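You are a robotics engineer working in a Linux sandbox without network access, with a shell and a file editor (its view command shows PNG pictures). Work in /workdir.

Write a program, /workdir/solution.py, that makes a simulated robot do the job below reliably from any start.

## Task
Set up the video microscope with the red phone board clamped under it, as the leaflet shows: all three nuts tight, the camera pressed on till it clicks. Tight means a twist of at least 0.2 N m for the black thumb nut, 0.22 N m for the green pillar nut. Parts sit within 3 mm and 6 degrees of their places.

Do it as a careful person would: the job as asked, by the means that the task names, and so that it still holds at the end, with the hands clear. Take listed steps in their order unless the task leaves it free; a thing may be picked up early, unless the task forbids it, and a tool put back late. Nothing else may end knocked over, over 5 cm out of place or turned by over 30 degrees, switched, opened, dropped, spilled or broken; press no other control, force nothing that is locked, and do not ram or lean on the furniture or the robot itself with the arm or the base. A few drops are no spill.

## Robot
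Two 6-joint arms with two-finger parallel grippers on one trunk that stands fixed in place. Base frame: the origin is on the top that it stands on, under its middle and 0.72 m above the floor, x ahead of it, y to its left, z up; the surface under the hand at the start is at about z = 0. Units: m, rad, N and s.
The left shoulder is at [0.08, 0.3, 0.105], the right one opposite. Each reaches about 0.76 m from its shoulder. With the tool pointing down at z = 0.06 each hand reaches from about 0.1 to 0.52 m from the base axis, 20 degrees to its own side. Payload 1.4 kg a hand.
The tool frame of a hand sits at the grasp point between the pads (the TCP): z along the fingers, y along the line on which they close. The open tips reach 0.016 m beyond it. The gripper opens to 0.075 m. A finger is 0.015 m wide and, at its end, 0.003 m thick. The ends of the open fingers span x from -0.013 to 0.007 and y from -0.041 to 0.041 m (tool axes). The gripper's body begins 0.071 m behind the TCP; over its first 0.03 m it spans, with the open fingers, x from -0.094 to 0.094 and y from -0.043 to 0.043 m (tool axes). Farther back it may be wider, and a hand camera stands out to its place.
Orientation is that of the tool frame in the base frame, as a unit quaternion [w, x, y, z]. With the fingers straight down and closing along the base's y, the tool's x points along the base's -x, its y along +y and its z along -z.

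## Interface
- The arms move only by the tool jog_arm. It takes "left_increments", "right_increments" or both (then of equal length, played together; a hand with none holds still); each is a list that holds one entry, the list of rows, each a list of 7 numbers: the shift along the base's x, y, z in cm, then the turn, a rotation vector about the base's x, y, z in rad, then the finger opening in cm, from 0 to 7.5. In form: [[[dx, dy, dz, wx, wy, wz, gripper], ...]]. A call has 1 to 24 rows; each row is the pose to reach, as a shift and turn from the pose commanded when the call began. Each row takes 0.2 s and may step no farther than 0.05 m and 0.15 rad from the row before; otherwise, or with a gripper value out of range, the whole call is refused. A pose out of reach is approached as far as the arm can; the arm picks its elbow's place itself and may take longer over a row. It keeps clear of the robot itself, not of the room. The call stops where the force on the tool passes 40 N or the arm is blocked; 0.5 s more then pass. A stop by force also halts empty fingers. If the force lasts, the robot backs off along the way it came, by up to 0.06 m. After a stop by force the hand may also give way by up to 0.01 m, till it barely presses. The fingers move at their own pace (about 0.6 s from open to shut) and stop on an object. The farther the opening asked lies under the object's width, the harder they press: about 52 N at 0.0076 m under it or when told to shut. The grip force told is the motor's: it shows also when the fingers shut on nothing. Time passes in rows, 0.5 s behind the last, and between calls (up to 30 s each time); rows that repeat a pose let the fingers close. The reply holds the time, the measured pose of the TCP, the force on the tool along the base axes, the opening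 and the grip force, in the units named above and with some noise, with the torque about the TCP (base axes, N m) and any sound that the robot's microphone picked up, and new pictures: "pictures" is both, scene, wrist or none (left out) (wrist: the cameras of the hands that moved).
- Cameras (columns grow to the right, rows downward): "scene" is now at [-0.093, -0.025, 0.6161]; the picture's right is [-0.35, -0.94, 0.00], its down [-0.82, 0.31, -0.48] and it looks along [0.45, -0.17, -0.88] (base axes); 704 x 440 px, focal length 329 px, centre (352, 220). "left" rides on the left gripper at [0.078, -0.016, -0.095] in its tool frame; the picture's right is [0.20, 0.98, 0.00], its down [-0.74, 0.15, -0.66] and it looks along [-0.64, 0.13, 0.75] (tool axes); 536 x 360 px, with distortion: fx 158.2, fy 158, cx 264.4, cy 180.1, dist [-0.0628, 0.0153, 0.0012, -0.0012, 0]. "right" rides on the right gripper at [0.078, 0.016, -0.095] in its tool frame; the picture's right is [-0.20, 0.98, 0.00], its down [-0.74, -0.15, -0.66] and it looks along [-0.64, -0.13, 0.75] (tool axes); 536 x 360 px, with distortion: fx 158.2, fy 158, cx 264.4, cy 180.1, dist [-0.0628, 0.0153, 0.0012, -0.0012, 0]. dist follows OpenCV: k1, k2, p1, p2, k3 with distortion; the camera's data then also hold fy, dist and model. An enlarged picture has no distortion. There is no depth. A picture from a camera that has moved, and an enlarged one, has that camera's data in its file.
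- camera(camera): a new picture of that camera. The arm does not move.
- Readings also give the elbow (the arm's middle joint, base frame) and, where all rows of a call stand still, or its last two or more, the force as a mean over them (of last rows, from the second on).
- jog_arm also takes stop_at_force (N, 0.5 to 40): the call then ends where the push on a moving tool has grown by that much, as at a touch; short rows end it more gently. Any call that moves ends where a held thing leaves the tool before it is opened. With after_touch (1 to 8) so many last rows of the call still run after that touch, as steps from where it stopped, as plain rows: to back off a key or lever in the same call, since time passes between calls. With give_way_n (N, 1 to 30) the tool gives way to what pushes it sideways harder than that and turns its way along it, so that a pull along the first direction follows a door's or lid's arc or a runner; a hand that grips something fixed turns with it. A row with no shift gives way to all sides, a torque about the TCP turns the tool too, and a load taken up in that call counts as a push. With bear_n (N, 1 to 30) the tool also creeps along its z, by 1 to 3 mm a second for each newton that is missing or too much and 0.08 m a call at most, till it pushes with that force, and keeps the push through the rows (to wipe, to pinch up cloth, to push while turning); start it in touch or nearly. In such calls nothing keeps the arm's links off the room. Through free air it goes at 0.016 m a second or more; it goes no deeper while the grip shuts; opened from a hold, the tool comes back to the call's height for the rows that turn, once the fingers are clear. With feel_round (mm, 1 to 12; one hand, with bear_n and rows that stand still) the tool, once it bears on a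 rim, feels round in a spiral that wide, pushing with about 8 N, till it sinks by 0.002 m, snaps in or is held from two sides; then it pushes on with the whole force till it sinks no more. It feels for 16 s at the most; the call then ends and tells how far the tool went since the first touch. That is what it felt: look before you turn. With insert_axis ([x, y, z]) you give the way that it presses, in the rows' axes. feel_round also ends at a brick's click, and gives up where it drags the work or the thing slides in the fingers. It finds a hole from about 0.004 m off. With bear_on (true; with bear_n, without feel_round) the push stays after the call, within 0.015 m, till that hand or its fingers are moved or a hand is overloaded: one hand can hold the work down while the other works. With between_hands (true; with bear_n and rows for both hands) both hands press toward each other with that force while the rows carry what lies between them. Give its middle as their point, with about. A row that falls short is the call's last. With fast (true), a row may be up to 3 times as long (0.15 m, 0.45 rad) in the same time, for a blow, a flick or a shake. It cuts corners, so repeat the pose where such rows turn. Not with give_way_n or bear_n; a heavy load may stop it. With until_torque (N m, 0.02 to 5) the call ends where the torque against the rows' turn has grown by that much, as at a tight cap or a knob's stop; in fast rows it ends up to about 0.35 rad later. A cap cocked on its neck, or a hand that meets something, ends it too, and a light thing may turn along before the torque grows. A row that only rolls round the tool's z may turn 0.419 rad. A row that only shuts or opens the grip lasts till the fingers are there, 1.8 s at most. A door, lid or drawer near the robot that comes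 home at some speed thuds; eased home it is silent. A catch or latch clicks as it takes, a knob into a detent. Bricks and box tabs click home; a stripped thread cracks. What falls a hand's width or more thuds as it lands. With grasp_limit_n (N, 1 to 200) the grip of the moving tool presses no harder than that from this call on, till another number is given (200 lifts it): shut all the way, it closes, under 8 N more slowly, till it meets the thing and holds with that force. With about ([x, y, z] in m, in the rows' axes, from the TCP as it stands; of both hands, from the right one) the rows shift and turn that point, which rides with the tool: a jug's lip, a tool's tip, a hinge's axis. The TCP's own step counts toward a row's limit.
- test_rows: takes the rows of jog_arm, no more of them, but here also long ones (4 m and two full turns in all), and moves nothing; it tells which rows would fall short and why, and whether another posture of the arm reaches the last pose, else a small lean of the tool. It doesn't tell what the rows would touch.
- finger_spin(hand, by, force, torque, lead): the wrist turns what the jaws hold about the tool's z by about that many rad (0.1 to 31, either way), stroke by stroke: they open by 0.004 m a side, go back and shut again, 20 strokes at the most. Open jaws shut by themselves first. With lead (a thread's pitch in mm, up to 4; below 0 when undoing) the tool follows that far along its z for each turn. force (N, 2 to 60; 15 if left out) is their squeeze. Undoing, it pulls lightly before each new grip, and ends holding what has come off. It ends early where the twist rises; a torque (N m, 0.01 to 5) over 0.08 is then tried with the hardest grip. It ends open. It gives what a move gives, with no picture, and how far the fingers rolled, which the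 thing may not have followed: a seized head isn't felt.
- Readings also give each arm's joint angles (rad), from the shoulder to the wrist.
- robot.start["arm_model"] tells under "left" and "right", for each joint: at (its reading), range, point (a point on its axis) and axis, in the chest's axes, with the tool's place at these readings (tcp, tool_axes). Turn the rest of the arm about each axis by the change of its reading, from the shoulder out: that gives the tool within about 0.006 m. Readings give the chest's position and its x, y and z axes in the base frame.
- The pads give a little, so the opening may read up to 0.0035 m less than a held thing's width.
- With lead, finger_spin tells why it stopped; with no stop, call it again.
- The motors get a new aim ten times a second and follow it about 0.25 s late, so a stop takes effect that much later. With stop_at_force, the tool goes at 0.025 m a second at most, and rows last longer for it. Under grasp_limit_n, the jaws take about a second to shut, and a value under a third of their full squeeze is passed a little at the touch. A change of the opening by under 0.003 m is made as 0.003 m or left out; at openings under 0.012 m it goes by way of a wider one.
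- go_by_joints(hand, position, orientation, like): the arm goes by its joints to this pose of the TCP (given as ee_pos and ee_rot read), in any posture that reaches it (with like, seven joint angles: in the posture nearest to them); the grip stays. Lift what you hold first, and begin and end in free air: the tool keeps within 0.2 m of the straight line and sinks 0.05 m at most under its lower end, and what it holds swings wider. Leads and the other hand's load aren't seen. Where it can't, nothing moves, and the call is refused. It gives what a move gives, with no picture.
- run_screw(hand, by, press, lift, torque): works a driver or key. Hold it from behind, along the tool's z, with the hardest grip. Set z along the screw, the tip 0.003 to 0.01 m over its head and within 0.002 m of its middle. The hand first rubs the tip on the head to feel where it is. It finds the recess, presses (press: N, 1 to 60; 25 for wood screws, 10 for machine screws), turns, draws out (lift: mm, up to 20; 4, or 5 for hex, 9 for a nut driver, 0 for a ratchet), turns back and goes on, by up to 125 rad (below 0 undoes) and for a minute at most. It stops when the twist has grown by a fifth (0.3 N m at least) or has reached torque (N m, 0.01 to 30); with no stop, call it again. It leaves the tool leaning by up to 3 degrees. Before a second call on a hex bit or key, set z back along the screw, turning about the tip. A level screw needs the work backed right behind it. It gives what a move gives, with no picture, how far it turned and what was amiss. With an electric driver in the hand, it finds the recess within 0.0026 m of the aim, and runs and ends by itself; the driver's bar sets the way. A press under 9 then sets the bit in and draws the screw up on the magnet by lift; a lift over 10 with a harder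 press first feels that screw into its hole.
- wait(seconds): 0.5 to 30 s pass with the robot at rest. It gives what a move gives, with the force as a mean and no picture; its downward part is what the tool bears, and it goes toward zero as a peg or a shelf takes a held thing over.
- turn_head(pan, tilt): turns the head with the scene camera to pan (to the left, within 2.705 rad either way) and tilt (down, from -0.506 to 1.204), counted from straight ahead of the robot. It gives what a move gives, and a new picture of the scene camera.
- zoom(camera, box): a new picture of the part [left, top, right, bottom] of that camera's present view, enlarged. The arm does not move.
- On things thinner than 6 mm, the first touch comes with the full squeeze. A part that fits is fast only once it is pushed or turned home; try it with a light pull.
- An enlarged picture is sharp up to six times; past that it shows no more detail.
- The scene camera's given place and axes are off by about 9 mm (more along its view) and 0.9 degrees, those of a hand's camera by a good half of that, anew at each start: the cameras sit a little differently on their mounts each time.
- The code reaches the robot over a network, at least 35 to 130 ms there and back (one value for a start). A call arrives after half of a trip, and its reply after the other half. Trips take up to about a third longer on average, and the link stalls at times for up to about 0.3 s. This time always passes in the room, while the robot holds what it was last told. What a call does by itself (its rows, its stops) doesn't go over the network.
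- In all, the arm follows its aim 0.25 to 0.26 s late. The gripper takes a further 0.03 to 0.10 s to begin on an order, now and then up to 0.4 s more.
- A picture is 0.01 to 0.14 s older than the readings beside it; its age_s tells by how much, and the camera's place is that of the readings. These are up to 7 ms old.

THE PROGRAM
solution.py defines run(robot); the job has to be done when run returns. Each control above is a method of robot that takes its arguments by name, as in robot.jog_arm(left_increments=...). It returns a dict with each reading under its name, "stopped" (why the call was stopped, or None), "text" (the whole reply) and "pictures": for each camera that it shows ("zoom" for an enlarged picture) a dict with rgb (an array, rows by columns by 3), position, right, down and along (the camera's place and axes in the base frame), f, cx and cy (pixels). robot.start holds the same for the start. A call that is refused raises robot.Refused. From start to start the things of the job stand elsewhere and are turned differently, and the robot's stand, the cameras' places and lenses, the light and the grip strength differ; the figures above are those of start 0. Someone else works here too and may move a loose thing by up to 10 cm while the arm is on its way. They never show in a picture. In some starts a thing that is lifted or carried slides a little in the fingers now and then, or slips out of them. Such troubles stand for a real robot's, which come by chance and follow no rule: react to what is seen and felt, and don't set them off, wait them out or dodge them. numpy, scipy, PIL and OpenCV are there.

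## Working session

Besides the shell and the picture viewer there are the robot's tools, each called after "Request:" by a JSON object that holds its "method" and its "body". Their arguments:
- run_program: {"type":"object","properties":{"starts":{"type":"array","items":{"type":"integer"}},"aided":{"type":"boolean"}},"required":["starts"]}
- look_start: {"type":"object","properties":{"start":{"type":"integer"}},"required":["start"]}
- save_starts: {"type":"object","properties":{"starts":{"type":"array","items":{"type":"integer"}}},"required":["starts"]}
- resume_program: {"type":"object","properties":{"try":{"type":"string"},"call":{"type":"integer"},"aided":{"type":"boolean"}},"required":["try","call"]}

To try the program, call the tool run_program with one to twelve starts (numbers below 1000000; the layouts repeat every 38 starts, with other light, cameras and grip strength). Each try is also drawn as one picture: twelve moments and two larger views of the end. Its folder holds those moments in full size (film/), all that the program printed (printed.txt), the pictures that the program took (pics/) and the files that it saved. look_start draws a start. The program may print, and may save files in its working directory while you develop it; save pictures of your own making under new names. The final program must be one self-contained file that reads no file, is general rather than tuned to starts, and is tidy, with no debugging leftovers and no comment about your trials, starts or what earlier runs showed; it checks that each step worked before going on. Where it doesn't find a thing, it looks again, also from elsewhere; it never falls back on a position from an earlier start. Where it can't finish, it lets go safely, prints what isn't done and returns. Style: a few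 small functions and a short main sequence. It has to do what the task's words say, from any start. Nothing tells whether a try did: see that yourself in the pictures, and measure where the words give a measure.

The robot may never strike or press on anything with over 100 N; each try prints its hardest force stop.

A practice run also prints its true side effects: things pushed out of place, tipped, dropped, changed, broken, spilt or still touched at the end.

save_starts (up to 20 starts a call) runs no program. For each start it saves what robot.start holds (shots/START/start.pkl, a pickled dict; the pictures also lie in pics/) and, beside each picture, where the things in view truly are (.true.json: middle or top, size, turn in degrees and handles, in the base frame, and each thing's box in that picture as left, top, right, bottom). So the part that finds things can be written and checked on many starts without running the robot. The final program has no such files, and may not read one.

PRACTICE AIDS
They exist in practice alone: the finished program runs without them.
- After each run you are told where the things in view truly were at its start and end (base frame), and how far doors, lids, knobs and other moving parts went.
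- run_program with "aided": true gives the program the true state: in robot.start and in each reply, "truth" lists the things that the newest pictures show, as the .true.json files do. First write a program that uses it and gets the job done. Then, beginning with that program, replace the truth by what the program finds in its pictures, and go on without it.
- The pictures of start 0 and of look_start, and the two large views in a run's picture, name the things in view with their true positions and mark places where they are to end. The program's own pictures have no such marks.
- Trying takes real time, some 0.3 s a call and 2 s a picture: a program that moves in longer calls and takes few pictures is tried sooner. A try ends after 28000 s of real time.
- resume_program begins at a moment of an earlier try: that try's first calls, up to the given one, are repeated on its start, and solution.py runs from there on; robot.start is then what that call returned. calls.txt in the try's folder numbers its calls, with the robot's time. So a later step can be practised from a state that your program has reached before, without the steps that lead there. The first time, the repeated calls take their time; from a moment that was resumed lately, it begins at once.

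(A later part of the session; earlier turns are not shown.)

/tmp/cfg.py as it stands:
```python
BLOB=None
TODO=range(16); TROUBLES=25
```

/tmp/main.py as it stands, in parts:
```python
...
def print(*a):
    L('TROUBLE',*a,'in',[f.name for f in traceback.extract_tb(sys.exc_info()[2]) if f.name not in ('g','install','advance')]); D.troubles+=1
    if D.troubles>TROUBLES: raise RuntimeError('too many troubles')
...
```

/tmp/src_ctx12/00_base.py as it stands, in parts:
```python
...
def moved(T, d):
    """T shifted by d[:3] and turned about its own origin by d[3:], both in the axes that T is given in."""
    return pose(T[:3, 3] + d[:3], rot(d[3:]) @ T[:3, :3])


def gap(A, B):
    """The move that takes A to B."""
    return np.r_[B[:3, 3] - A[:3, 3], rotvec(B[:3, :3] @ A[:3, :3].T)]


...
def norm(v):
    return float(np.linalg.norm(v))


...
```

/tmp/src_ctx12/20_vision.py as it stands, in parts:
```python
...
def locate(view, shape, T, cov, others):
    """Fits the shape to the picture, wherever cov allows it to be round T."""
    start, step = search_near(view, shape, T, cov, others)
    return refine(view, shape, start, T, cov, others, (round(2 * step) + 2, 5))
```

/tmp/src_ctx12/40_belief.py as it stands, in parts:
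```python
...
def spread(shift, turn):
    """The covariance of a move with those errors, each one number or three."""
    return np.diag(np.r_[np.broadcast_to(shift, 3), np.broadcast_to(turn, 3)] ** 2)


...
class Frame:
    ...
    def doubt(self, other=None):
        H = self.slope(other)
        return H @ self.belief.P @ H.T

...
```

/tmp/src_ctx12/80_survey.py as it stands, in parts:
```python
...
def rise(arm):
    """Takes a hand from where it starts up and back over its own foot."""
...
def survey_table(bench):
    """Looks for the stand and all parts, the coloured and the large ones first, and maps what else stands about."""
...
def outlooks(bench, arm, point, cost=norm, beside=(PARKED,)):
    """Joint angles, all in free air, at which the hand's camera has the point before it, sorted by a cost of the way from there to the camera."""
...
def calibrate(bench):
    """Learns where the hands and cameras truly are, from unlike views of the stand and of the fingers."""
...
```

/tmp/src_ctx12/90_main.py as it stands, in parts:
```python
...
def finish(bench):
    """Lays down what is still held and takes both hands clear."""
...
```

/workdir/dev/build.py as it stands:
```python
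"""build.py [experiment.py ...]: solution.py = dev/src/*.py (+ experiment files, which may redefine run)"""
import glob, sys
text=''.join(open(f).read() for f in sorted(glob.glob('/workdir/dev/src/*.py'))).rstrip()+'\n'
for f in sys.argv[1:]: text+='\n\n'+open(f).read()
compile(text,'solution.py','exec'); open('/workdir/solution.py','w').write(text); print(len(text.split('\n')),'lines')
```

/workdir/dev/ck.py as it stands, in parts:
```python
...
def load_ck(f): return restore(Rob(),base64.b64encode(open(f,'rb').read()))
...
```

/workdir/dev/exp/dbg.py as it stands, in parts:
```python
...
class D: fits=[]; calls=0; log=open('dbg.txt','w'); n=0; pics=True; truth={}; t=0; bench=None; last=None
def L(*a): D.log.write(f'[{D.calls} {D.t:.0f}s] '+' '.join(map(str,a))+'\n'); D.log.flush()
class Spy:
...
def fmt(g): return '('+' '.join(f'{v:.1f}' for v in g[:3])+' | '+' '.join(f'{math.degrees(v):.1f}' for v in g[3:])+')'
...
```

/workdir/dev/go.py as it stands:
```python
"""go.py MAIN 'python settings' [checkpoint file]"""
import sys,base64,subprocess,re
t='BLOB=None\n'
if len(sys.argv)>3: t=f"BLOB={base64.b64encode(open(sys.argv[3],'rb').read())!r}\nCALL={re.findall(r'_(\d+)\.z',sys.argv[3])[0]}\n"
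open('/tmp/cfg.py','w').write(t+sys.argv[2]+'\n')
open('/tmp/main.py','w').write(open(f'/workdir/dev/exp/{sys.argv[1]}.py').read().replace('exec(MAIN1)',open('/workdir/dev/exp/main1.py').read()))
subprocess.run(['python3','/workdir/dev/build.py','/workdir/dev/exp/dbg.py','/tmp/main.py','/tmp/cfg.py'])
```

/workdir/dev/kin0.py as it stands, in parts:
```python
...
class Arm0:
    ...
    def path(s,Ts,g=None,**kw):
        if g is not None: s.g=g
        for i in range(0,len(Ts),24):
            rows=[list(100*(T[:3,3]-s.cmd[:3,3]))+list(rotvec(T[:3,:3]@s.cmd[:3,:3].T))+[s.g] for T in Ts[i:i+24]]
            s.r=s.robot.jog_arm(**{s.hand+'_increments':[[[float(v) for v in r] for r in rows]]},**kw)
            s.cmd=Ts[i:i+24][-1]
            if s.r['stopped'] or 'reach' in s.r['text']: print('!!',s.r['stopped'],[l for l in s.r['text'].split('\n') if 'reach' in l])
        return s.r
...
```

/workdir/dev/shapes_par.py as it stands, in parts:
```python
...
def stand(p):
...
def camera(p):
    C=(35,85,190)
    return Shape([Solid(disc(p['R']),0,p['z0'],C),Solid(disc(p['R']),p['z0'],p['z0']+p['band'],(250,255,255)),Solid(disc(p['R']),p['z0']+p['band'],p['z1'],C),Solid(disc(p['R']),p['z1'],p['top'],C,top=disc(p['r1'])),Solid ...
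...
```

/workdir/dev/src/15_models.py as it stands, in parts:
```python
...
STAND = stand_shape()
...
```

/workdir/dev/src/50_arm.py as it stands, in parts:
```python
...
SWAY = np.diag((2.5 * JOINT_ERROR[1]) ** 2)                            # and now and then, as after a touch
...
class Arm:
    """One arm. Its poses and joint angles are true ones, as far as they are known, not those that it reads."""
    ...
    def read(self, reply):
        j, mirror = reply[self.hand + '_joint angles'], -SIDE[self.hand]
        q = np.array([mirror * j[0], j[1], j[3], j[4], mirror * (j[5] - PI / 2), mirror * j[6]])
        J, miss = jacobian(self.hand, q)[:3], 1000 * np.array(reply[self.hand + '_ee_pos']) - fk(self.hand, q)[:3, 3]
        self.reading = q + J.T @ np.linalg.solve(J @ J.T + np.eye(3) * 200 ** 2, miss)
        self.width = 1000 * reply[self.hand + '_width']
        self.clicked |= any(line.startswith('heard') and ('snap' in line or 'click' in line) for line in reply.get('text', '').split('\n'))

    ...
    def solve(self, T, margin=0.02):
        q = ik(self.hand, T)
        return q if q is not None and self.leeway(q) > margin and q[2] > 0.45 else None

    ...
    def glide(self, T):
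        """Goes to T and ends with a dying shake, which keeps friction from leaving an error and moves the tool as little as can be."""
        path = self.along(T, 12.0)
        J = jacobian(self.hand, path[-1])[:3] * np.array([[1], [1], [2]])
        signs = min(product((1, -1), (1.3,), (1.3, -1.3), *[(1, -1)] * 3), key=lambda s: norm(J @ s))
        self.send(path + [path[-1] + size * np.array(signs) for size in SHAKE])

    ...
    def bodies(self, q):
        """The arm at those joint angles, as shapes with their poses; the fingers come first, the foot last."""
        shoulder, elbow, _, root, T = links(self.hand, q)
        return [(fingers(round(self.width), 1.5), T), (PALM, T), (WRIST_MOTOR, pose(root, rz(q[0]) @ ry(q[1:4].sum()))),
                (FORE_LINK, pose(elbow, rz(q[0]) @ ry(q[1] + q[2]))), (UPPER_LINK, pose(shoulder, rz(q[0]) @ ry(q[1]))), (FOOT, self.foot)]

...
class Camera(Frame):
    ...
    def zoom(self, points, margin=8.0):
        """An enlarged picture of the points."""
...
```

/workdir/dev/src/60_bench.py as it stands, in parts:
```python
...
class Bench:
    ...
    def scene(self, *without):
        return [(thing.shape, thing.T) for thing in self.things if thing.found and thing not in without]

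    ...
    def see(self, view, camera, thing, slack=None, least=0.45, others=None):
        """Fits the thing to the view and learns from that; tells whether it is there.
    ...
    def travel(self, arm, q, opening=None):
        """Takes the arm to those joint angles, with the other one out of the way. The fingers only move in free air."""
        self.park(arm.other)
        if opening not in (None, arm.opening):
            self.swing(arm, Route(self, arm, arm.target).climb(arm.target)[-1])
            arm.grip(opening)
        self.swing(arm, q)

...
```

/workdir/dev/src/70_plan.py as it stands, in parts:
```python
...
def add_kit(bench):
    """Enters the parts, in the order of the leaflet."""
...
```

View /workdir/m.png

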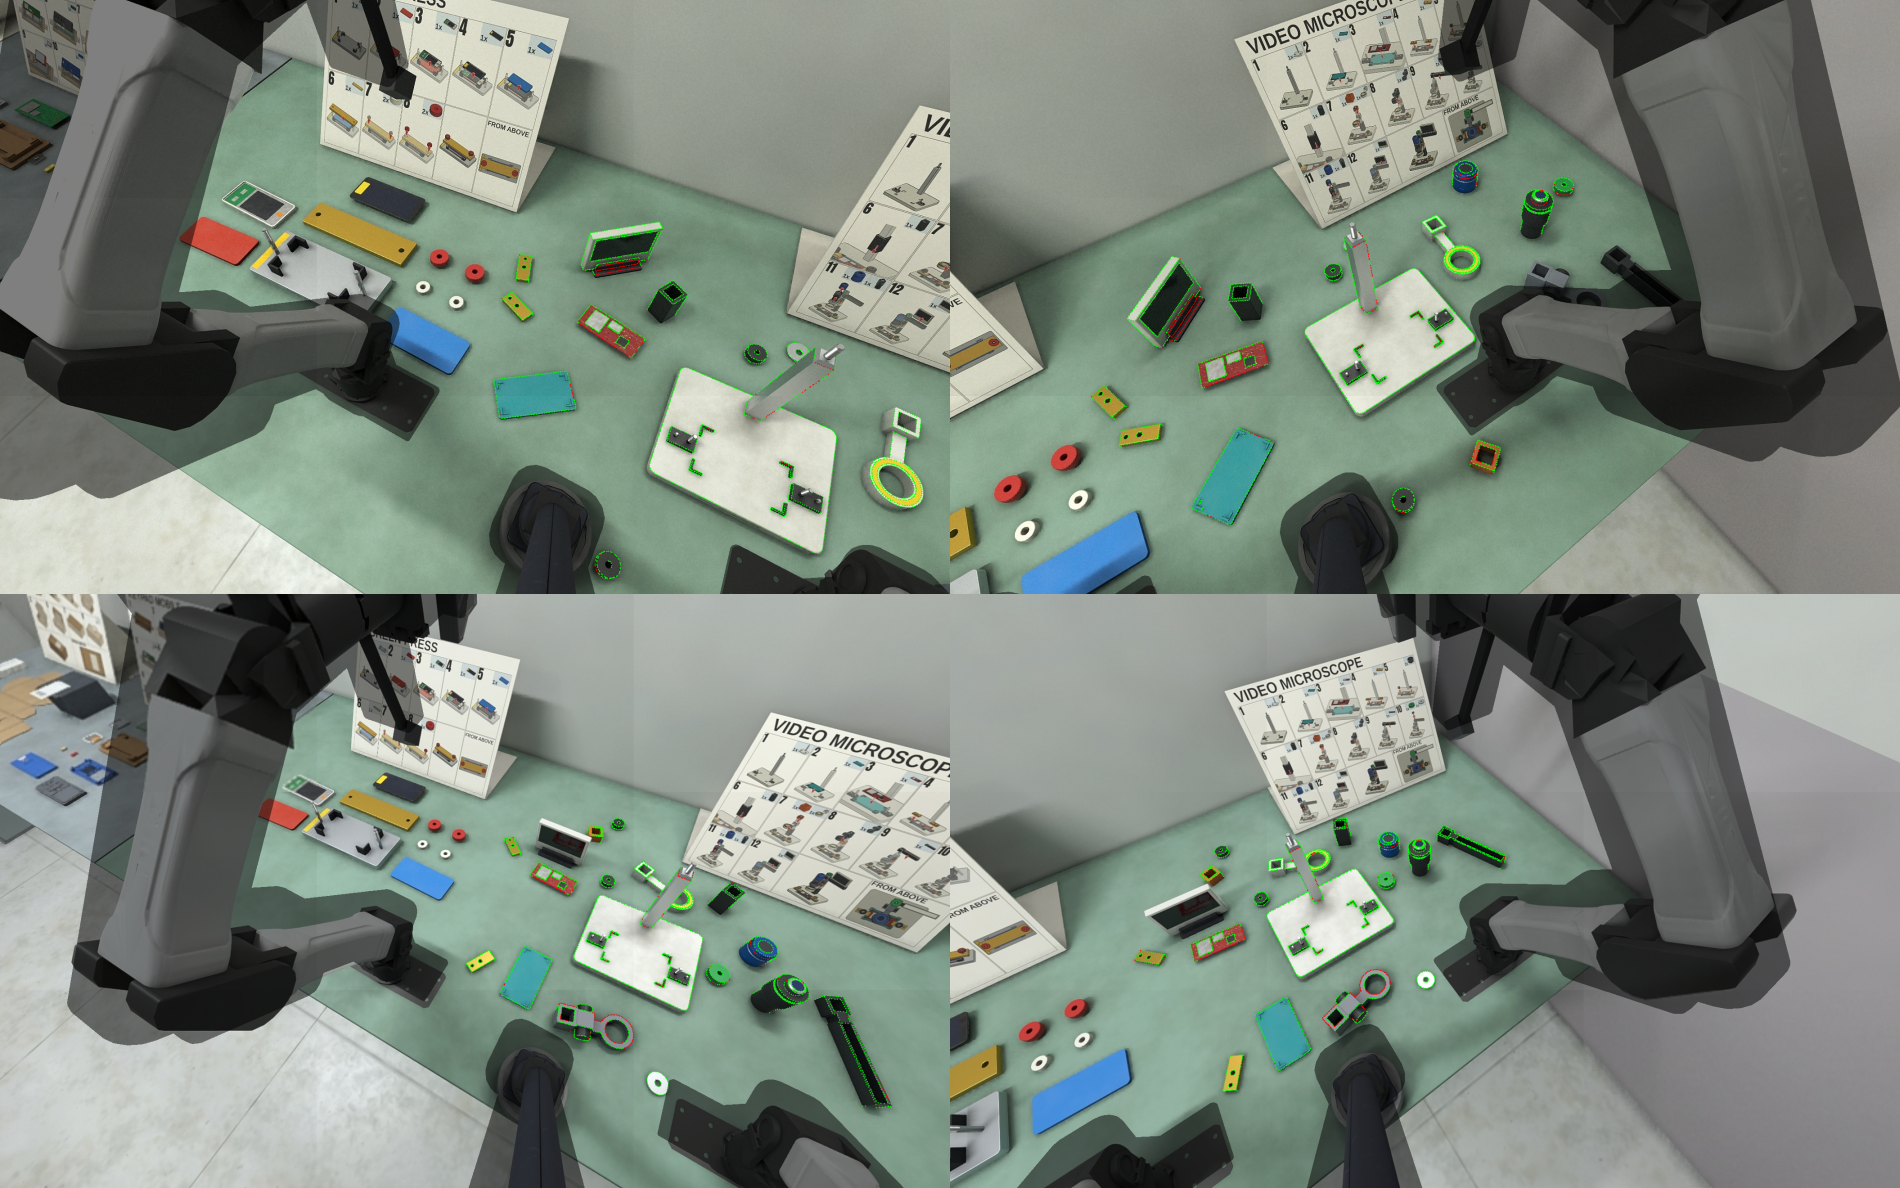

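```bash
cd /workdir; f(){ awk -F'[][ ]' -v A=$2 -v B=$3 '$2>=A && $2<=B' runs/045_start$1/dbg.txt | grep -v "find merit" | cut -c1-210; echo; }; f 13 868 913 | grep -v "see#"; f 14 482 516 | grep -v "see#"; f 19 594 605
```

```text
[868 1712s] RESULT green nut True (0.2 -0.5 0.3 | -0.2 0.9 0.3) TRUE [181. 196.]
[868 1712s] CHECKPOINT 13 868
[868 1712s] ===== zoom lens right pinch 0 tilt 20 drop 0 sweep 0 cost 1.0  from [  95. -149.    0.] cpu 2
[871 1722s]   grip (57,) width 57.0 squeeze 0.1
[874 1730s]   settle r 1 calls, miss (2.4 -1.2 -2.4 | -0.3 1.2 -0.7) F [-0.3 -0.2 -0.1] sag 
[878 1738s]   settle r 3 calls, miss (5.1 -1.9 -0.8 | -0.2 0.0 -1.9) F [-0.4  0.7 -0.6] sag [ 4. -6. -4.  5. 26. 19.]
[879 1739s] TROUBLE something is in the way at the zoom lens; trying again in ['fetch']
[880 1740s] SEARCH zoom lens
[882 1740s] FOUND zoom lens [  97. -148.    0.] up 1.00 views 1
[882 1740s] ===== zoom lens right pinch 0 tilt 45 drop 0 sweep 0 cost 1.0  from [  97. -148.    0.] cpu 2
[885 1749s]   settle r 1 calls, miss (4.5 2.5 1.1 | 2.0 0.4 -1.0) F [0.1 0.2 0.1] sag [ 4. -6. -4.  5. 26. 19.]
[889 1757s]   settle r 3 calls, miss (5.1 -0.4 0.7 | 0.2 -0.1 -1.4) F [-0.3 -0.4  0.3] sag [  4.  25. -14.  26.  21.  30.]
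[890 1758s] TROUBLE something is in the way at the zoom lens; trying again in ['fetch']
[891 1760s] SEARCH zoom lens
[893 1760s] FOUND zoom lens [  95. -150.    0.] up 1.00 views 1
[893 1760s] ===== zoom lens right pinch 0 tilt 20 drop 0 sweep 0 cost 1.6  from [  95. -150.    0.] cpu 3
[896 1769s]   settle r 1 calls, miss (2.4 -4.3 -2.5 | -2.5 0.9 -2.7) F [-0.1  0.4  0.1] sag [  4.  25. -14.  26.  21.  30.]
[900 1777s]   settle r 3 calls, miss (5.3 -0.1 0.0 | 0.1 0.0 -2.0) F [-0.3 -1.1 -0.9] sag [  4. -14.  -2.   7.  23.  17.]
[901 1778s] TROUBLE something is in the way at the zoom lens; trying again in ['fetch']
[902 1779s] SEARCH zoom lens
[904 1779s] FOUND zoom lens [  97. -148.    0.] up 1.00 views 1
[904 1779s] ===== zoom lens right pinch 0 tilt 45 drop 0 sweep 0 cost 1.6  from [  97. -148.    0.] cpu 2
[907 1789s]   settle r 1 calls, miss (4.6 1.5 1.8 | 2.3 0.6 -0.6) F [ 0.   0.1 -0.7] sag [  4. -14.  -2.   7.  23.  17.]
[911 1796s]   settle r 3 calls, miss (4.8 -0.9 0.6 | 0.2 0.2 -1.4) F [-0.5  0.6  0.1] sag [  4.  25. -16.  28.  18.  30.]
[912 1798s]   grip (0, 200) width 42.9 squeeze 52.1

[482 968s] RESULT ring lamp True (0.4 0.7 0.4 | -0.4 -1.4 0.5) TRUE [68. 94.]
[482 968s] CHECKPOINT 8 482
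[482 968s] ===== orange spacer left pinch 0 tilt 45 drop 12 sweep 0 cost 1.4  from [535.  74.   0.] cpu 1
[485 977s]   grip (43,) width 43.1 squeeze 0.0
[489 986s]   settle l 2 calls, miss (4.1 -0.8 6.7 | -0.6 -1.3 0.1) F [ 0.1 -1.4  3. ] sag [-2. 12. 11. 12. 13.  3.]
[493 994s]   settle l 3 calls, miss (5.5 0.1 13.7 | -0.7 -1.6 0.4) F [0.5 0.  6.6] sag [ -4.  25.  20.  38.  36. -10.]
[494 996s] TROUBLE something is in the way at the orange spacer; trying again in ['fetch']
[495 998s] SEARCH orange spacer
[497 998s] FOUND orange spacer [535.  73.  -0.] up 1.00 views 1
[497 998s] ===== orange spacer left pinch 0 tilt 45 drop 12 sweep 0 cost 2.0  from [535.  73.  -0.] cpu 0
[498 1002s] MOVED small white monitor [442. 117.  48.] [0.008, 0.087]
[500 1004s]   settle l 1 calls, miss (-0.8 -0.2 5.2 | -0.4 0.0 -0.1) F [2.4 0.1 6.1] sag [ -4.  25.  20.  38.  36. -10.]
[504 1012s]   settle l 3 calls, miss (5.8 -0.2 14.5 | -0.8 -1.9 0.3) F [1.7 0.5 9.1] sag [-4. 25. 20. 45. 36. -9.]
[505 1014s] TROUBLE something is in the way at the orange spacer; trying again in ['fetch']
[506 1017s] SEARCH orange spacer
[508 1017s] FOUND orange spacer [536.  73.  -0.] up 1.00 views 1
[508 1017s] ===== orange spacer left pinch 0 tilt 40 drop 24 sweep 0 cost 2.6  from [536.  73.  -0.] cpu 2
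[511 1024s]   settle l 1 calls, miss (-1.4 0.9 9.8 | 0.0 -0.2 -0.2) F [-0.3  0.7  7. ] sag [-4. 25. 20. 45. 36. -9.]
[515 1032s]   settle l 3 calls, miss (1.1 -1.2 7.9 | -0.4 -0.6 -0.2) F [-0.3  0.3  7. ] sag [-3. 25. 20. 19. 26. -6.]
[516 1034s] TROUBLE something is in the way at the orange spacer; trying again in ['fetch']

[594 1119s] RESULT long spacer True (-0.4 0.1 0.7 | -0.5 3.3 -1.0) TRUE [16. 71.]
[594 1119s] CHECKPOINT 7 594
[594 1119s] ===== ring lamp left pinch 0 tilt 30 drop 48 sweep 0 cost 1.7  from [ 377. -154.    0.] cpu 1
[597 1129s]   grip (43,) width 42.9 squeeze 0.0
[599 1133s] see#452 l ring lamp: ok sc 0.96 n 666 moved (3.8 -3.0 4.3 | -0.8 -0.7 0.1) sd (3.9 3.5 4.0 | 0.7 0.6 1.3) px/mm 2.1
[600 1136s]   settle l 1 calls, miss (0.6 -0.7 -1.6 | 0.7 0.4 0.3) F [0.3 0.  0.4] sag 
[601 1136s] see#453 l ring lamp: ok sc 0.96 n 673 moved (0.2 -0.3 0.4 | -0.0 -0.1 0.1) sd (1.6 1.4 0.9 | 0.3 0.3 1.2) px/mm 2.2
[604 1144s]   settle l 3 calls, miss (1.9 -1.1 6.2 | -0.3 -0.4 0.2) F [ 2.8 -4.6  0.6] sag [ -3. -20.  20. -26.   3.   3.]
[605 1145s] TROUBLE something is in the way at the ring lamp; trying again in ['fetch']
```

```bash
cd /workdir; f(){ awk -F'[][ ]' -v A=$2 -v B=$3 '$2>=A && $2<=B' runs/045_start$1/dbg.txt | grep -v "find merit" | cut -c1-210; echo; }; f 11 655 700; f 11 445 468
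```

```text
[655 1279s] RESULT long spacer True (-0.7 -1.7 -0.0 | -0.7 -0.2 -0.6) TRUE [16. 71.]
[655 1279s] CHECKPOINT 7 655
[655 1279s] ===== ring lamp left pinch 1 tilt 40s-14 drop 0 sweep 0 cost 3.8 STOPOVER [140.   148.55] from [574.  44.   0.] cpu 7
[658 1296s]   grip (75.0,) width 74.9 squeeze 0.2
[661 1304s] see#373 l ring lamp: ok sc 0.96 n 667 moved (-2.6 15.4 -5.9 | 1.3 -0.3 1.0) sd (3.6 3.9 4.3 | 0.6 0.7 1.3) px/mm 3.1
[662 1307s]   settle l 1 calls, miss (5.5 0.9 -3.5 | -0.1 0.9 0.5) F [0.6 0.1 0.5] sag 
[663 1307s] see#374 l ring lamp: ok sc 0.80 n 363 moved (-0.3 0.9 -0.3 | -0.0 -0.1 0.1) sd (1.5 1.7 1.1 | 0.3 0.3 1.2) px/mm 3.0
[663 1307s] TROUBLE the ring lamp is not where it was; trying again in ['fetch', 'make_sure']
[663 1307s] ===== ring lamp left pinch 5 tilt 50 drop 0 sweep 0 cost 2.3 STOPOVER [140.   -18.55] from [567.  54.  -0.] cpu 8
[665 1317s]   grip (71,) width 71.0 squeeze 0.0
[667 1323s] see#375 l ring lamp: ok sc 0.89 n 314 moved (7.2 3.3 -8.6 | 0.2 -1.6 0.1) sd (5.0 7.0 3.9 | 0.6 0.9 1.9) px/mm 3.7
[668 1326s]   settle l 1 calls, miss (5.3 0.5 -5.1 | 0.6 0.6 0.2) F [-0.2  0.3  0.8] sag 
[669 1326s] see#376 l ring lamp: ok sc 0.88 n 139 moved (1.9 0.8 -0.2 | 0.9 0.3 0.3) sd (1.5 1.8 1.1 | 0.3 0.4 1.2) px/mm 3.6
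[672 1334s]   settle l 3 calls, miss (13.5 -2.6 12.1 | -0.6 -3.0 0.1) F [-1.5 -0.9 -0.5] sag [  1. -25.  20. -54.  14.   1.]
[673 1335s] TROUBLE something is in the way at the ring lamp; trying again in ['fetch']
[674 1337s] SEARCH ring lamp
[681 1348s] FOUND ring lamp [579.  45.  -0.] up 1.00 views 2
[681 1348s] ===== ring lamp left pinch 2 tilt 40s-26 drop 0 sweep 0 cost 4.6 STOPOVER [174.27 162.04] from [579.  45.  -0.] cpu 8
[683 1364s]   grip (75.0,) width 74.9 squeeze 0.1
[685 1369s] see#377 l ring lamp: ok sc 0.82 n 398 moved (-4.9 14.0 -7.6 | 1.2 0.1 0.2) sd (3.6 3.8 4.4 | 0.6 0.7 1.3) px/mm 3.1
[688 1377s]   settle l 3 calls, miss (-16.2 -5.7 -10.1 | -5.7 1.3 0.1) F [-4.8 -2.6 11.9] sag [ -4.  25. -20.  60. -40.  30.]
[689 1379s] TROUBLE something is in the way at the ring lamp; trying again in ['fetch']
[690 1381s] SEARCH ring lamp
[692 1381s] FOUND ring lamp [575.  57.  -0.] up 1.00 views 1
[692 1381s] ===== ring lamp left pinch 1 tilt 40 drop 0 sweep 0 cost 2.5 STOPOVER [140.   148.55] from [575.  57.  -0.] cpu 8
[694 1396s]   grip (71,) width 71.0 squeeze 0.1
[695 1398s] MOVED white ring lamp [618.  85.  11.] [0.0, 0.022]
[696 1398s] see#378 l ring lamp: ok sc 0.92 n 362 moved (8.3 -3.9 -4.4 | 0.7 -0.2 1.5) sd (3.3 3.8 3.6 | 0.5 0.6 1.4) px/mm 2.8
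[697 1401s] MOVED white ring lamp [636.  77.  11.] [0.0, 0.022]
[698 1404s] MOVED white ring lamp [648.  76.  11.] [0.0, 0.022]
[699 1406s]   settle l 3 calls, miss (3.3 -4.2 -9.0 | -8.2 -3.2 0.9) F [ 0.  -0.5  7.5] sag [ -4.  25. -20.  60. -40.  30.]
[700 1406s] FAR #379 l ring lamp 0.30/340 -> 0.79/289 (35.1 -8.7 -2.5 | 0.2 0.4 7.2)
[700 1406s] see#379 l ring lamp: ok sc 0.79 n 289 moved (35.1 -8.7 -2.5 | 0.2 0.4 7.2) sd (14.4 14.8 10.4 | 1.4 1.7 11.6) px/mm 2.2
[700 1406s] TROUBLE the ring lamp is not where it was; trying again in ['fetch', 'make_sure']
[700 1406s] ===== ring lamp left pinch 5 tilt 50s14 drop 0 sweep 0 cost 4.9 STOPOVER [140.   -18.55] from [617.  40.  -0.] cpu 7

[445 822s] FOUND right thumb nut [575. 294.  -0.] up 1.00 views 7
[445 822s] ===== right thumb nut left pinch 0 tilt 20 drop 0 sweep 90 cost 1.1  from [575. 294.  -0.] cpu 3
[447 829s]   grip (39.2,) width 38.6 squeeze 0.1
[449 832s] see#295 l right thumb nut: NO sc 0.04 n 126 moved (2.8 -1.6 2.4 | -0.1 -0.5 -0.0) sd (4.6 5.1 3.6 | 0.5 0.8 4.6) px/mm 5.8
[449 832s] TROUBLE the right thumb nut is not where it was; trying again in ['fetch', 'make_sure']
[450 834s] SEARCH right thumb nut
[452 834s] FOUND right thumb nut [583. 295.   0.] up 1.00 views 1
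[452 834s] ===== right thumb nut left pinch 0 tilt 40 drop 0 sweep 120 cost 1.2  from [583. 295.   0.] cpu 3
[454 842s] see#296 l right thumb nut: ok sc 0.77 n 122 moved (-11.6 -0.6 -5.4 | 0.5 -0.6 0.2) sd (4.6 5.3 3.8 | 0.6 0.8 5.3) px/mm 6.3
[454 842s] TROUBLE the right thumb nut is not where it was; trying again in ['fetch', 'make_sure']
[454 842s] ===== right thumb nut left pinch 0 tilt 20 drop 0 sweep 90 cost 1.7  from [567. 293.  -0.] cpu 3
[456 848s] see#297 l right thumb nut: NO sc 0.10 n 118 moved (-1.2 -9.1 -1.9 | -0.2 0.4 -0.7) sd (4.7 7.4 3.6 | 0.6 0.8 2.9) px/mm 6.1
[456 848s] TROUBLE the right thumb nut is not where it was; trying again in ['fetch', 'make_sure']
[457 851s] SEARCH right thumb nut
[459 851s] FOUND right thumb nut [578. 295.  -0.] up 1.00 views 1
[459 851s] ===== right thumb nut left pinch 0 tilt 40 drop 0 sweep 120 cost 1.8  from [578. 295.  -0.] cpu 3
[461 860s] see#298 l right thumb nut: ok sc 0.78 n 121 moved (-7.6 0.1 -6.1 | 0.6 -0.7 1.8) sd (4.6 5.2 3.7 | 0.6 0.8 5.3) px/mm 6.2
[461 860s] TROUBLE the right thumb nut is not where it was; trying again in ['fetch', 'make_sure']
[461 860s] ===== right thumb nut left pinch 0 tilt -10 drop 0 sweep 60 cost 2.1  from [566. 293.  -0.] cpu 3
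[464 872s] see#299 l right thumb nut: ok sc 0.85 n 117 moved (1.9 -5.0 -2.9 | -1.8 -1.1 1.3) sd (4.7 7.6 3.5 | 0.6 0.8 3.3) px/mm 5.6
[465 874s]   settle l 1 calls, miss (2.6 -2.7 -7.3 | -1.6 -0.2 0.5) F [1.3 0.3 0.4] sag 
[466 874s] see#300 l right thumb nut: ok sc 0.85 n 120 moved (3.0 -0.9 -0.6 | -0.4 -1.0 -0.4) sd (2.2 2.7 2.4 | 0.5 0.6 2.4) px/mm 5.9
```

```bash
cd /workdir; cat dev/ck.py; cat > /tmp/c.py <<'E'
import sys; A=sys.argv[1:]
exec(open('/workdir/dev/ck.py').read())
for run in A:
  for f in sorted(glob.glob(run+'/ck_*.z'),key=lambda f:int(f[:-2].split('_')[-1])):
    b=load_ck(f); b=b[0] if isinstance(b,tuple) else b
    print(f.split('/')[-1][3:-2].ljust(8),*[f"{a.hand[0]} {(a.errors[:6]*1000).round()} sd {(1000*np.sqrt(np.diag(b.belief.P)[a.slot][:6])).round()} cam {a.camera.local[:3,3].round(1)}" for a in b.arms[:1]],'head',fmt(gap(np.eye(4),b.head.local)))
E
python3 /tmp/c.py runs/045_start11; awk -F'[][ ]' '$2>=30 && $2<=56' runs/045_start11/dbg.txt | grep -v "find merit" | cut -c1-150;  awk -F'[][ ]' '$2>=161 && $2<=190' runs/045_start11/dbg.txt | grep -v "find merit" | cut -c1-170
```

```text
exec(open('/workdir/dev/lib.py').read())
os.chdir('/tmp'); exec(open('/workdir/dev/exp/dbg.py').read()); os.chdir('/workdir')
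class Rob: pass
def load_ck(f): return restore(Rob(),base64.b64encode(open(f,'rb').read()))
def load_obs(run):
    out=[]
    with open(run+'/obs.pkl','rb') as f:
        while True:
            try: o=pickle.load(f)
            except EOFError: break
            C=o['C']; o['view']=View(dict(rgb=cv2.imdecode(o['jpg'],1),f=o['f'],cx=o['centre'][0]+.5,cy=o['centre'][1]+.5,position=C[:3,3]/1000,right=C[:3,0],down=C[:3,1],along=C[:3,2]))
            o['others']=[(SHAPES[n] if isinstance(n,str) else fingers(round(n[1]),n[2]),U) for n,U in o['others'] if isinstance(n,str) or 0<=n[1]<80]; out.append(o)
    return out
def big(view,items,others=(),up=2,gamma=1):
    im=cv2.resize(np.clip(255*(np.clip(view.rgb,0,255)/255)**gamma,0,255).astype('u1')[:,:,::-1],None,fx=up,fy=up,interpolation=cv2.INTER_CUBIC)
    for shape,T in items:
        e=Edges(view,shape,T,others)
        if not len(e.local): continue
        px,off,w=e.peaks(T,5); good=(w*np.exp(-0.5*(off/1.3)**2)).max(1)>0.3
        for u,g in zip((px+.5)*up-.5,good): cv2.circle(im,(int(round(u[0])),int(round(u[1]))),1,(0,255,0) if g else (0,0,255),-1)
    return im
0_54     l [24. 27. -5. 43. 15. 49.] sd [4. 5. 6. 5. 5. 6.] cam [ 77.  -19.4 -98.4] head (-3.5 -4.2 20.0 | -0.8 -0.3 0.1)
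1_96     l [ 21.  34. -19.  47.  10.  53.] sd [3. 4. 5. 4. 4. 5.] cam [ 76.9 -19.5 -98.4] head (-3.0 -3.7 20.3 | -0.7 -0.2 0.3)
2_161    l [ 18.  40. -28.  52.  10.  53.] sd [3. 4. 5. 4. 3. 4.] cam [ 76.9 -19.3 -98.4] head (-2.8 -3.6 20.5 | -0.8 -0.1 0.5)
3_209    l [ 20.  36. -25.  54.  10.  52.] sd [2. 3. 4. 3. 3. 4.] cam [ 77.  -19.5 -98.4] head (-2.9 -3.6 20.2 | -0.8 -0.1 0.3)
4_251    l [ 22.  31. -21.  56.  10.  51.] sd [2. 3. 4. 3. 3. 3.] cam [ 76.9 -19.4 -98.3] head (-3.5 -3.3 19.8 | -0.8 -0.3 0.2)
5_407    l [ 21.  33. -24.  58.  10.  51.] sd [2. 3. 3. 3. 3. 3.] cam [ 76.9 -19.4 -98.4] head (-3.6 -3.2 19.3 | -0.8 -0.3 0.2)
6_601    l [ 21.  31. -20.  61.   8.  48.] sd [2. 2. 3. 3. 2. 3.] cam [ 76.9 -19.3 -98.5] head (-3.4 -3.4 18.9 | -0.8 -0.2 0.1)
7_655    l [ 20.  30. -19.  60.   8.  49.] sd [2. 2. 3. 3. 2. 3.] cam [ 76.8 -19.3 -98.6] head (-3.1 -3.2 19.0 | -0.8 -0.2 0.1)
[30 54s] see#20 l fingers: ok sc 0.93 n 348 moved (0.1 -0.1 -0.1 | -0.3 -0.1 -0.1) sd (0.4 0.3 0.3 | 0.3 0.2 0.3) px/mm 2.6
[33 62s] see#21 l stand: ok sc 0.91 n 450 moved (4.8 -5.1 4.6 | -2.7 -3.5 0.1) sd (6.0 4.0 4.9 | 0.9 1.2 0.7) px/mm 1.5
[34 62s] see#22 l fingers: ok sc 0.70 n 346 moved (-0.0 0.0 0.1 | 0.2 -0.1 -0.1) sd (0.2 0.2 0.3 | 0.2 0.2 0.2) px/mm 2.6
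[36 67s] see#23 l stand: ok sc 0.92 n 407 moved (1.1 -4.5 0.5 | 0.1 -0.2 0.4) sd (3.9 5.7 3.3 | 1.0 0.6 0.7) px/mm 1.1
[37 67s] see#24 l fingers: ok sc 0.88 n 343 moved (-0.0 0.1 -0.2 | 0.0 -0.2 -0.1) sd (0.3 0.2 0.2 | 0.2 0.2 0.2) px/mm 2.6
[39 74s] see#25 l stand: ok sc 0.85 n 398 moved (9.9 0.0 -3.1 | -0.5 -1.6 0.2) sd (5.5 3.9 3.5 | 0.7 0.9 0.7) px/mm 1.3
[40 74s] see#26 l fingers: ok sc 0.81 n 348 moved (-0.0 -0.0 0.0 | -0.2 0.0 0.0) sd (0.2 0.2 0.2 | 0.2 0.2 0.2) px/mm 2.6
[41 74s] see#27 r fingers: ok sc 0.90 n 323 moved (8.6 -2.4 9.2 | -0.7 -0.1 -0.6) sd (4.5 4.6 4.5 | 0.4 0.4 0.4) px/mm 2.6
[44 85s] see#28 r stand: ok sc 0.90 n 338 moved (-11.2 26.2 22.8 | 6.4 -0.3 -1.7) sd (14.7 14.2 11.2 | 2.5 2.7 2.6) px/mm 1.6
[45 85s] see#29 r fingers: ok sc 0.91 n 357 moved (0.2 0.1 -0.3 | -0.2 -0.2 0.3) sd (0.3 0.4 0.3 | 0.3 0.3 0.3) px/mm 2.7
[47 89s] see#30 r stand: ok sc 0.96 n 430 moved (-12.5 6.7 -8.8 | 0.8 2.3 0.2) sd (4.9 6.0 3.7 | 1.0 0.8 0.8) px/mm 1.2
[48 89s] see#31 r fingers: ok sc 0.82 n 355 moved (0.4 -0.1 -0.3 | -0.1 -0.0 0.0) sd (0.3 0.2 0.3 | 0.2 0.2 0.2) px/mm 2.7
[50 95s] see#32 r stand: ok sc 0.92 n 463 moved (-13.3 1.9 -5.4 | -0.4 1.6 0.0) sd (3.4 4.6 3.5 | 1.0 0.7 0.7) px/mm 1.6
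[51 95s] see#33 r fingers: ok sc 0.82 n 358 moved (-0.0 0.0 -0.0 | 0.1 -0.1 0.1) sd (0.2 0.2 0.3 | 0.2 0.2 0.2) px/mm 2.7
[53 100s] see#34 r stand: ok sc 0.97 n 376 moved (11.6 -2.1 -2.3 | 1.0 -1.4 -0.7) sd (5.5 4.2 3.6 | 0.7 0.9 0.6) px/mm 1.0
[54 100s] see#35 r fingers: ok sc 0.96 n 312 moved (0.1 0.1 -0.1 | -0.1 -0.1 0.1) sd (0.2 0.3 0.2 | 0.2 0.2 0.2) px/mm 2.7
[54 100s] STAND [275.  14.] 0
[54 100s] CHECKPOINT 0 54
[54 100s] ===== teal cradle left pinch 0 tilt -10 drop 0 sweep 0 cost 0.9  from [206. 214.   0.] cpu 0
[161 251s] RESULT red phone board True (-0.4 0.0 0.2 | 0.2 -1.0 -0.1) TRUE [21. 24.]
[161 251s] CHECKPOINT 2 161
[161 251s] ===== left gold clamp left pinch 0 tilt 20 drop 0 sweep 0 cost 0.8  from [383. 342.  -0.] cpu 1
[165 264s]   grip (33,) width 32.8 squeeze 0.0
[168 273s] see#143 l left gold clamp: ok sc 0.86 n 164 moved (-9.6 14.4 -3.5 | 0.9 1.1 0.2) sd (4.0 3.1 2.6 | 0.6 0.8 1.3) px/mm 4.4
[168 273s] TROUBLE the left gold clamp is not where it was; trying again in ['fetch', 'make_sure']
[168 273s] ===== left gold clamp left pinch 0 tilt -10 drop 0 sweep 0 cost 0.9  from [375. 351.  -0.] cpu 1
[170 277s] see#144 l left gold clamp: ok sc 0.87 n 157 moved (-3.0 5.5 -3.5 | 0.8 0.1 -0.2) sd (4.6 4.7 2.3 | 0.6 0.8 1.7) px/mm 4.1
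[171 280s]   settle l 1 calls, miss (-0.3 -0.3 -0.7 | -0.0 0.3 -0.2) F [-0.2  0.4  0.4] sag 
[172 280s] see#145 l left gold clamp: ok sc 0.91 n 159 moved (-0.3 -0.2 -0.7 | 0.1 0.1 -0.1) sd (1.4 1.5 1.2 | 0.4 0.5 1.2) px/mm 4.2
[173 282s]   settle l 1 calls, miss (-0.1 -0.1 -0.1 | -0.1 -0.2 -0.1) F [ 0.  -0.4  0.2] sag 
[174 284s]   grip (0, 200) width 19.1 squeeze 50.2
[176 286s] see#146 l left gold clamp: ok sc 0.72 n 144 moved (0.2 -1.1 0.4 | -2.2 -0.7 0.3) sd (0.2 0.8 1.0 | 1.1 0.4 0.4) px/mm 4.3
[178 288s] FAR #147 s left gold clamp 0.36/81 -> 0.85/111 (11.4 -7.5 -1.9 | 1.0 -0.9 0.2)
[178 288s] see#147 s left gold clamp: ok sc 0.85 n 111 moved (11.4 -7.5 -1.9 | 1.0 -0.9 0.2) sd (7.9 6.8 5.8 | 1.5 1.8 1.6) px/mm 2.2
[178 288s] in hand (1.1 -0.1 0.5 | 0.4 1.8 -0.1)
[182 306s] attend 432 mm 31 deg
[183 306s] see#148 r stand: ok sc 0.86 n 427 moved (4.4 4.6 9.1 | 0.6 -0.9 -0.6) sd (4.3 5.2 4.7 | 0.8 0.6 0.7) px/mm 1.3
[184 306s] see#149 s stand: ok sc 0.97 n 373 moved (-0.8 2.5 -1.2 | 0.3 0.0 0.2) sd (0.5 0.5 0.4 | 0.2 0.2 0.2) px/mm 1.5
[185 306s] see#150 l left gold clamp: ok sc 0.82 n 143 moved (0.0 -0.0 0.3 | -0.9 0.7 -0.3) sd (0.2 0.4 0.8 | 0.9 0.4 0.4) px/mm 4.3
[186 306s] see#151 l stand: ok sc 0.88 n 407 moved (-0.3 -4.6 -2.4 | -0.6 0.4 -0.1) sd (3.5 3.8 2.7 | 0.7 0.6 0.7) px/mm 3.3
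[186 306s] see#152 l teal cradle: ok sc 0.94 n 111 moved (-0.1 0.0 -0.1 | 0.0 -0.0 -0.0) sd (0.3 0.2 0.4 | 0.3 0.3 0.2) px/mm 2.3
[186 306s] see#153 l red phone board: ok sc 1.00 n 72 moved (0.1 -0.0 -0.3 | 0.0 -0.1 -0.1) sd (0.2 0.2 0.4 | 0.3 0.3 0.3) px/mm 2.4
[186 306s] see#154 l left gold clamp: ok sc 0.83 n 144 moved (-0.0 0.0 0.0 | -0.1 0.5 -0.2) sd (0.2 0.3 0.6 | 0.4 0.3 0.3) px/mm 3.8
[187 306s] see#155 r stand: ok sc 0.91 n 374 moved (0.6 -2.1 -0.0 | -0.3 -0.2 -0.6) sd (0.8 0.6 0.5 | 0.2 0.2 0.3) px/mm 2.6
[187 306s] see#156 r teal cradle: ok sc 0.96 n 207 moved (0.0 -0.0 0.0 | 0.0 -0.1 -0.0) sd (0.4 0.3 0.4 | 0.2 0.2 0.2) px/mm 2.7
[187 306s] see#157 r red phone board: ok sc 0.96 n 319 moved (-0.2 -0.1 0.1 | 0.0 -0.1 -0.1) sd (0.4 0.3 0.4 | 0.3 0.3 0.2) px/mm 2.7
[187 306s] see#158 r left gold clamp: ok sc 0.71 n 75 moved (-0.1 0.2 0.0 | -0.7 -0.5 0.2) sd (0.4 0.4 0.7 | 0.4 0.4 0.3) px/mm 2.4
[188 306s] see#159 s stand: ok sc 0.95 n 365 moved (-0.1 -0.0 0.1 | -0.1 -0.1 0.1) sd (0.3 0.2 0.4 | 0.2 0.2 0.2) px/mm 3.2
[188 306s] see#160 s teal cradle: ok sc 0.91 n 226 moved (0.0 0.2 -0.2 | 0.1 0.2 0.0) sd (0.3 0.2 0.4 | 0.2 0.2 0.2) px/mm 3.0
[188 306s] see#161 s red phone board: ok sc 0.99 n 446 moved (-0.1 0.0 0.1 | -0.0 0.1 0.1) sd (0.3 0.2 0.4 | 0.2 0.3 0.2) px/mm 3.0
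[188 306s] see#162 s left gold clamp: ok sc 0.98 n 82 moved (0.2 -0.0 0.2 | -0.0 0.1 0.1) sd (0.3 0.2 0.4 | 0.3 0.3 0.3) px/mm 3.0
[189 311s]   settle l 1 calls, miss (-0.3 0.5 -0.8 | 0.2 0.0 0.1) F [0.5 0.6 0.3] sag 
[190 311s] see#163 r stand: ok sc 0.91 n 367 moved (-0.2 -0.2 0.4 | -0.2 -0.1 -0.1) sd (0.4 0.3 0.3 | 0.2 0.2 0.2) px/mm 1.3
```

```bash
cd /workdir; cat > dev/exp/calib.py <<'E'
def run(robot):
    robot=Spy(robot); D.pics=False; D.bench=bench=Bench(robot); add_kit(bench); out=[]
    for a in bench.arms: rise(a)
    survey_table(bench); calibrate(bench); stand=bench.stand
    _send=Arm.send
    def send(s,path,**k): s.path=[s.target]+list(path); return _send(s,path,**k)
    Arm.send=send
    for arm in bench.arms:
        rng=np.random.default_rng(1); C=[]
        for _ in range(3): C+=outlooks(bench,arm,stand.middle,lambda w: rng.uniform()+norm(w)/500)
        visited=[]
        for k in range(36):
            visited.append(max(C,key=lambda q:min((norm(q-o) for o in visited),default=0)))
        order=[visited.pop(0)]
        while visited: order.append(visited.pop(int(np.argmin([norm(q-order[-1]) for q in visited]))))
        for k,q in enumerate(order):
            try: bench.travel(arm,q)
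            except Trouble as t: L('TROUBLE',t); continue
            for rep in range(2):
                if rep:
                    if k%2: break
                    arm.glide(arm.T)
                D.used=None; view=arm.camera.zoom(stand.corners,40); view.T=arm.camera.T
                fit=locate(view,STAND,stand.T,4*stand.doubt(arm.camera)+spread(2,0.01),bench.scene(stand)+arm.bodies(arm.q)[:1])
                if fit.score>0.6 and fit.count>60:
                    T=moved(fit.T,np.linalg.solve(fit.info+1e-6*np.eye(6),fit.pull))
                    out.append(dict(hand=arm.hand,q=arm.reading,way=arm.path[-1]-arm.path[-3],shaken=rep,C=view.T,T=T,info=fit.info,score=fit.score,stand=stand.T,cam=arm.camera.local,off=arm.errors[:6].copy()))
                bench.see(view,arm.camera,stand,{arm:SWAY})
        pickle.dump(out,open('cal.pkl','wb'))
    finish(bench)
E
python3 dev/go.py calib ""
```

```text
2522 lines
```

Request:
{"method": "run_program", "body": {"starts": [11,1,19], "aided": true}}

```text
start 11: the program ran to its end; ended at 421 s after 274 calls; force stops 0; side effects: none; picture: runs/046_start11/film.png
truly, at the start (base frame, m): teal board cradle middle [0.207, 0.214, 0.004], turned 144.0 degrees; red phone board middle [0.324, 0.224, 0.01], turned -106.0 degrees; gold board clamp middle [0.381, 0.349, 0.004], turned -84.0 degrees; gold board clamp middle [0.148, 0.021, 0.004], turned -178.0 degrees; long black spacer middle [0.402, -0.131, 0.028], turned -132.0 degrees; short orange spacer middle [0.279, 0.336, 0.01], turned -103.0 degrees; white ring lamp middle [0.602, 0.09, 0.011], turned 148.0 degrees; grey focus arm middle [0.144, -0.142, 0.02], turned -43.0 degrees; black zoom lens middle [0.462, -0.048, 0.043],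 turned 102.0 degrees; black monitor bracket middle [0.316, -0.4, 0.012], turned 19.0 degrees; thick silver washer middle [0.168, -0.275, 0.003], turned -156.0 degrees; small white monitor middle [0.499, 0.227, 0.043], turned -99.0 degrees; black thumb nut middle [0.577, 0.28, 0.008], turned -53.0 degrees; black thumb nut middle [0.431, 0.177, 0.008], turned 42.0 degrees; blue microscope camera middle [0.473, 0.043, 0.02], turned -94.0 degrees; green pillar nut middle [0.391, -0.232, 0.008], turned -174.0 degrees
truly, at the end (base frame, m): teal board cradle middle [0.207, 0.214, 0.004], turned 144.0 degrees; red phone board middle [0.324, 0.224, 0.01], turned -106.0 degrees; gold board clamp middle [0.381, 0.349, 0.004], turned -84.0 degrees; gold board clamp middle [0.148, 0.021, 0.004], turned -178.0 degrees; long black spacer middle [0.402, -0.131, 0.028], turned -132.0 degrees; short orange spacer middle [0.279, 0.336, 0.01], turned -103.0 degrees; white ring lamp middle [0.602, 0.09, 0.011], turned 148.0 degrees; grey focus arm middle [0.144, -0.142, 0.02], turned -43.0 degrees; black zoom lens middle [0.462, -0.048, 0.043], turned 102.0 degrees; black monitor bracket middle [0.316, -0.4, 0.012], turned 19.0 degrees; thick silver washer middle [0.168, -0.275, 0.003], turned -156.0 degrees; small white monitor middle [0.499, 0.227, 0.043], turned -99.0 degrees; black thumb nut middle [0.577, 0.28, 0.008], turned -53.0 degrees; black thumb nut middle [0.431, 0.177, 0.008], turned 42.0 degrees; blue microscope camera middle [0.473, 0.043, 0.02], turned -94.0 degrees; green pillar nut middle [0.391, -0.232, 0.008], turned -174.0 degrees

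start 1: the program ran to its end; ended at 403 s after 278 calls; force stops 0; side effects: none; picture: runs/046_start1/film.png
truly, at the start (base frame, m): teal board cradle middle [0.452, -0.403, 0.004], turned -176.0 degrees; red phone board middle [0.318, -0.167, 0.01], turned -110.0 degrees; gold board clamp middle [0.126, -0.103, 0.004], turned 113.0 degrees; gold board clamp middle [0.334, -0.021, 0.004], turned -34.0 degrees; long black spacer middle [0.657, -0.174, 0.028], turned 71.0 degrees; short orange spacer middle [0.52, -0.244, 0.01], turned 152.0 degrees; white ring lamp middle [0.395, -0.536, 0.011], turned -88.0 degrees; grey focus arm middle [0.292, -0.636, 0.02], turned -89.0 degrees; black zoom lens middle [0.246, -0.71, 0.043], turned 54.0 degrees; black monitor bracket middle [0.128, -0.461, 0.012], turned 78.0 degrees; thick silver washer middle [0.323, -0.757, 0.003], turned 152.0 degrees; small white monitor middle [0.421, -0.178, 0.043], turned -92.0 degrees; black thumb nut middle [0.102, -0.186, 0.008], turned 118.0 degrees; black thumb nut middle [0.231, -0.18, 0.008], turned -85.0 degrees; blue microscope camera middle [0.404, -0.762, 0.02], turned -95.0 degrees; green pillar nut middle [0.408, -0.641, 0.008], turned 118.0 degrees
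truly, at the end (base frame, m): teal board cradle middle [0.452, -0.403, 0.004], turned -176.0 degrees; red phone board middle [0.318, -0.167, 0.01], turned -110.0 degrees; gold board clamp middle [0.126, -0.103, 0.004], turned 113.0 degrees; gold board clamp middle [0.334, -0.021, 0.004], turned -34.0 degrees; long black spacer middle [0.657, -0.174, 0.028], turned 71.0 degrees; short orange spacer middle [0.52, -0.244, 0.01], turned 152.0 degrees; white ring lamp middle [0.395, -0.536, 0.011], turned -88.0 degrees; grey focus arm middle [0.292, -0.636, 0.02], turned -89.0 degrees; black zoom lens middle [0.246, -0.71, 0.043], turned 54.0 degrees; black monitor bracket middle [0.128, -0.461, 0.012], turned 78.0 degrees; thick silver washer middle [0.323, -0.757, 0.003], turned 152.0 degrees; small white monitor middle [0.421, -0.178, 0.043], turned -92.0 degrees; black thumb nut middle [0.102, -0.186, 0.008], turned 118.0 degrees; black thumb nut middle [0.231, -0.18, 0.008], turned -85.0 degrees; blue microscope camera middle [0.404, -0.762, 0.02], turned -95.0 degrees; green pillar nut middle [0.408, -0.641, 0.008], turned 118.0 degrees

start 19: the program ran to its end; ended at 407 s after 276 calls; force stops 0; side effects: none; picture: runs/046_start19/film.png
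truly, at the start (base frame, m): teal board cradle middle [0.204, 0.346, 0.004], turned -108.0 degrees; red phone board middle [0.327, 0.306, 0.01], turned -72.0 degrees; gold board clamp middle [0.128, 0.464, 0.004], turned 102.0 degrees; gold board clamp middle [0.435, 0.244, 0.004], turned -21.0 degrees; long black spacer middle [0.531, 0.062, 0.028], turned 6.0 degrees; short orange spacer middle [0.456, 0.187, 0.01], turned 122.0 degrees; white ring lamp middle [0.364, -0.105, 0.011], turned -164.0 degrees; grey focus arm middle [0.373, -0.341, 0.02], turned 53.0 degrees; black zoom lens middle [0.564, 0.2, 0.043], turned 162.0 degrees; black monitor bracket middle [0.223, -0.156, 0.012], turned 39.0 degrees; thick silver washer middle [0.175, 0.06, 0.003], turned 152.0 degrees; small white monitor middle [0.474, 0.386, 0.043], turned -98.0 degrees; black thumb nut middle [0.268, 0.45, 0.008], turned 70.0 degrees; black thumb nut middle [0.558, 0.3, 0.008], turned 41.0 degrees; blue microscope camera middle [0.459, 0.085, 0.02], turned 30.0 degrees; green pillar nut middle [0.256, -0.285, 0.008], turned 96.0 degrees
truly, at the end (base frame, m): teal board cradle middle [0.204, 0.346, 0.004], turned -108.0 degrees; red phone board middle [0.327, 0.306, 0.01], turned -72.0 degrees; gold board clamp middle [0.435, 0.244, 0.004], turned -21.0 degrees; long black spacer middle [0.531, 0.062, 0.028], turned 6.0 degrees; short orange spacer middle [0.456, 0.187, 0.01], turned 122.0 degrees; white ring lamp middle [0.364, -0.105, 0.011], turned -164.0 degrees; grey focus arm middle [0.373, -0.341, 0.02], turned 53.0 degrees; black zoom lens middle [0.564, 0.2, 0.043], turned 162.0 degrees; black monitor bracket middle [0.223, -0.156, 0.012], turned 39.0 degrees; thick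 silver washer middle [0.175, 0.06, 0.003], turned 152.0 degrees; small white monitor middle [0.474, 0.386, 0.043], turned -98.0 degrees; black thumb nut middle [0.268, 0.45, 0.008], turned 70.0 degrees; black thumb nut middle [0.558, 0.3, 0.008], turned 41.0 degrees; blue microscope camera middle [0.459, 0.085, 0.02], turned 30.0 degrees; green pillar nut middle [0.256, -0.285, 0.008], turned 96.0 degrees
```

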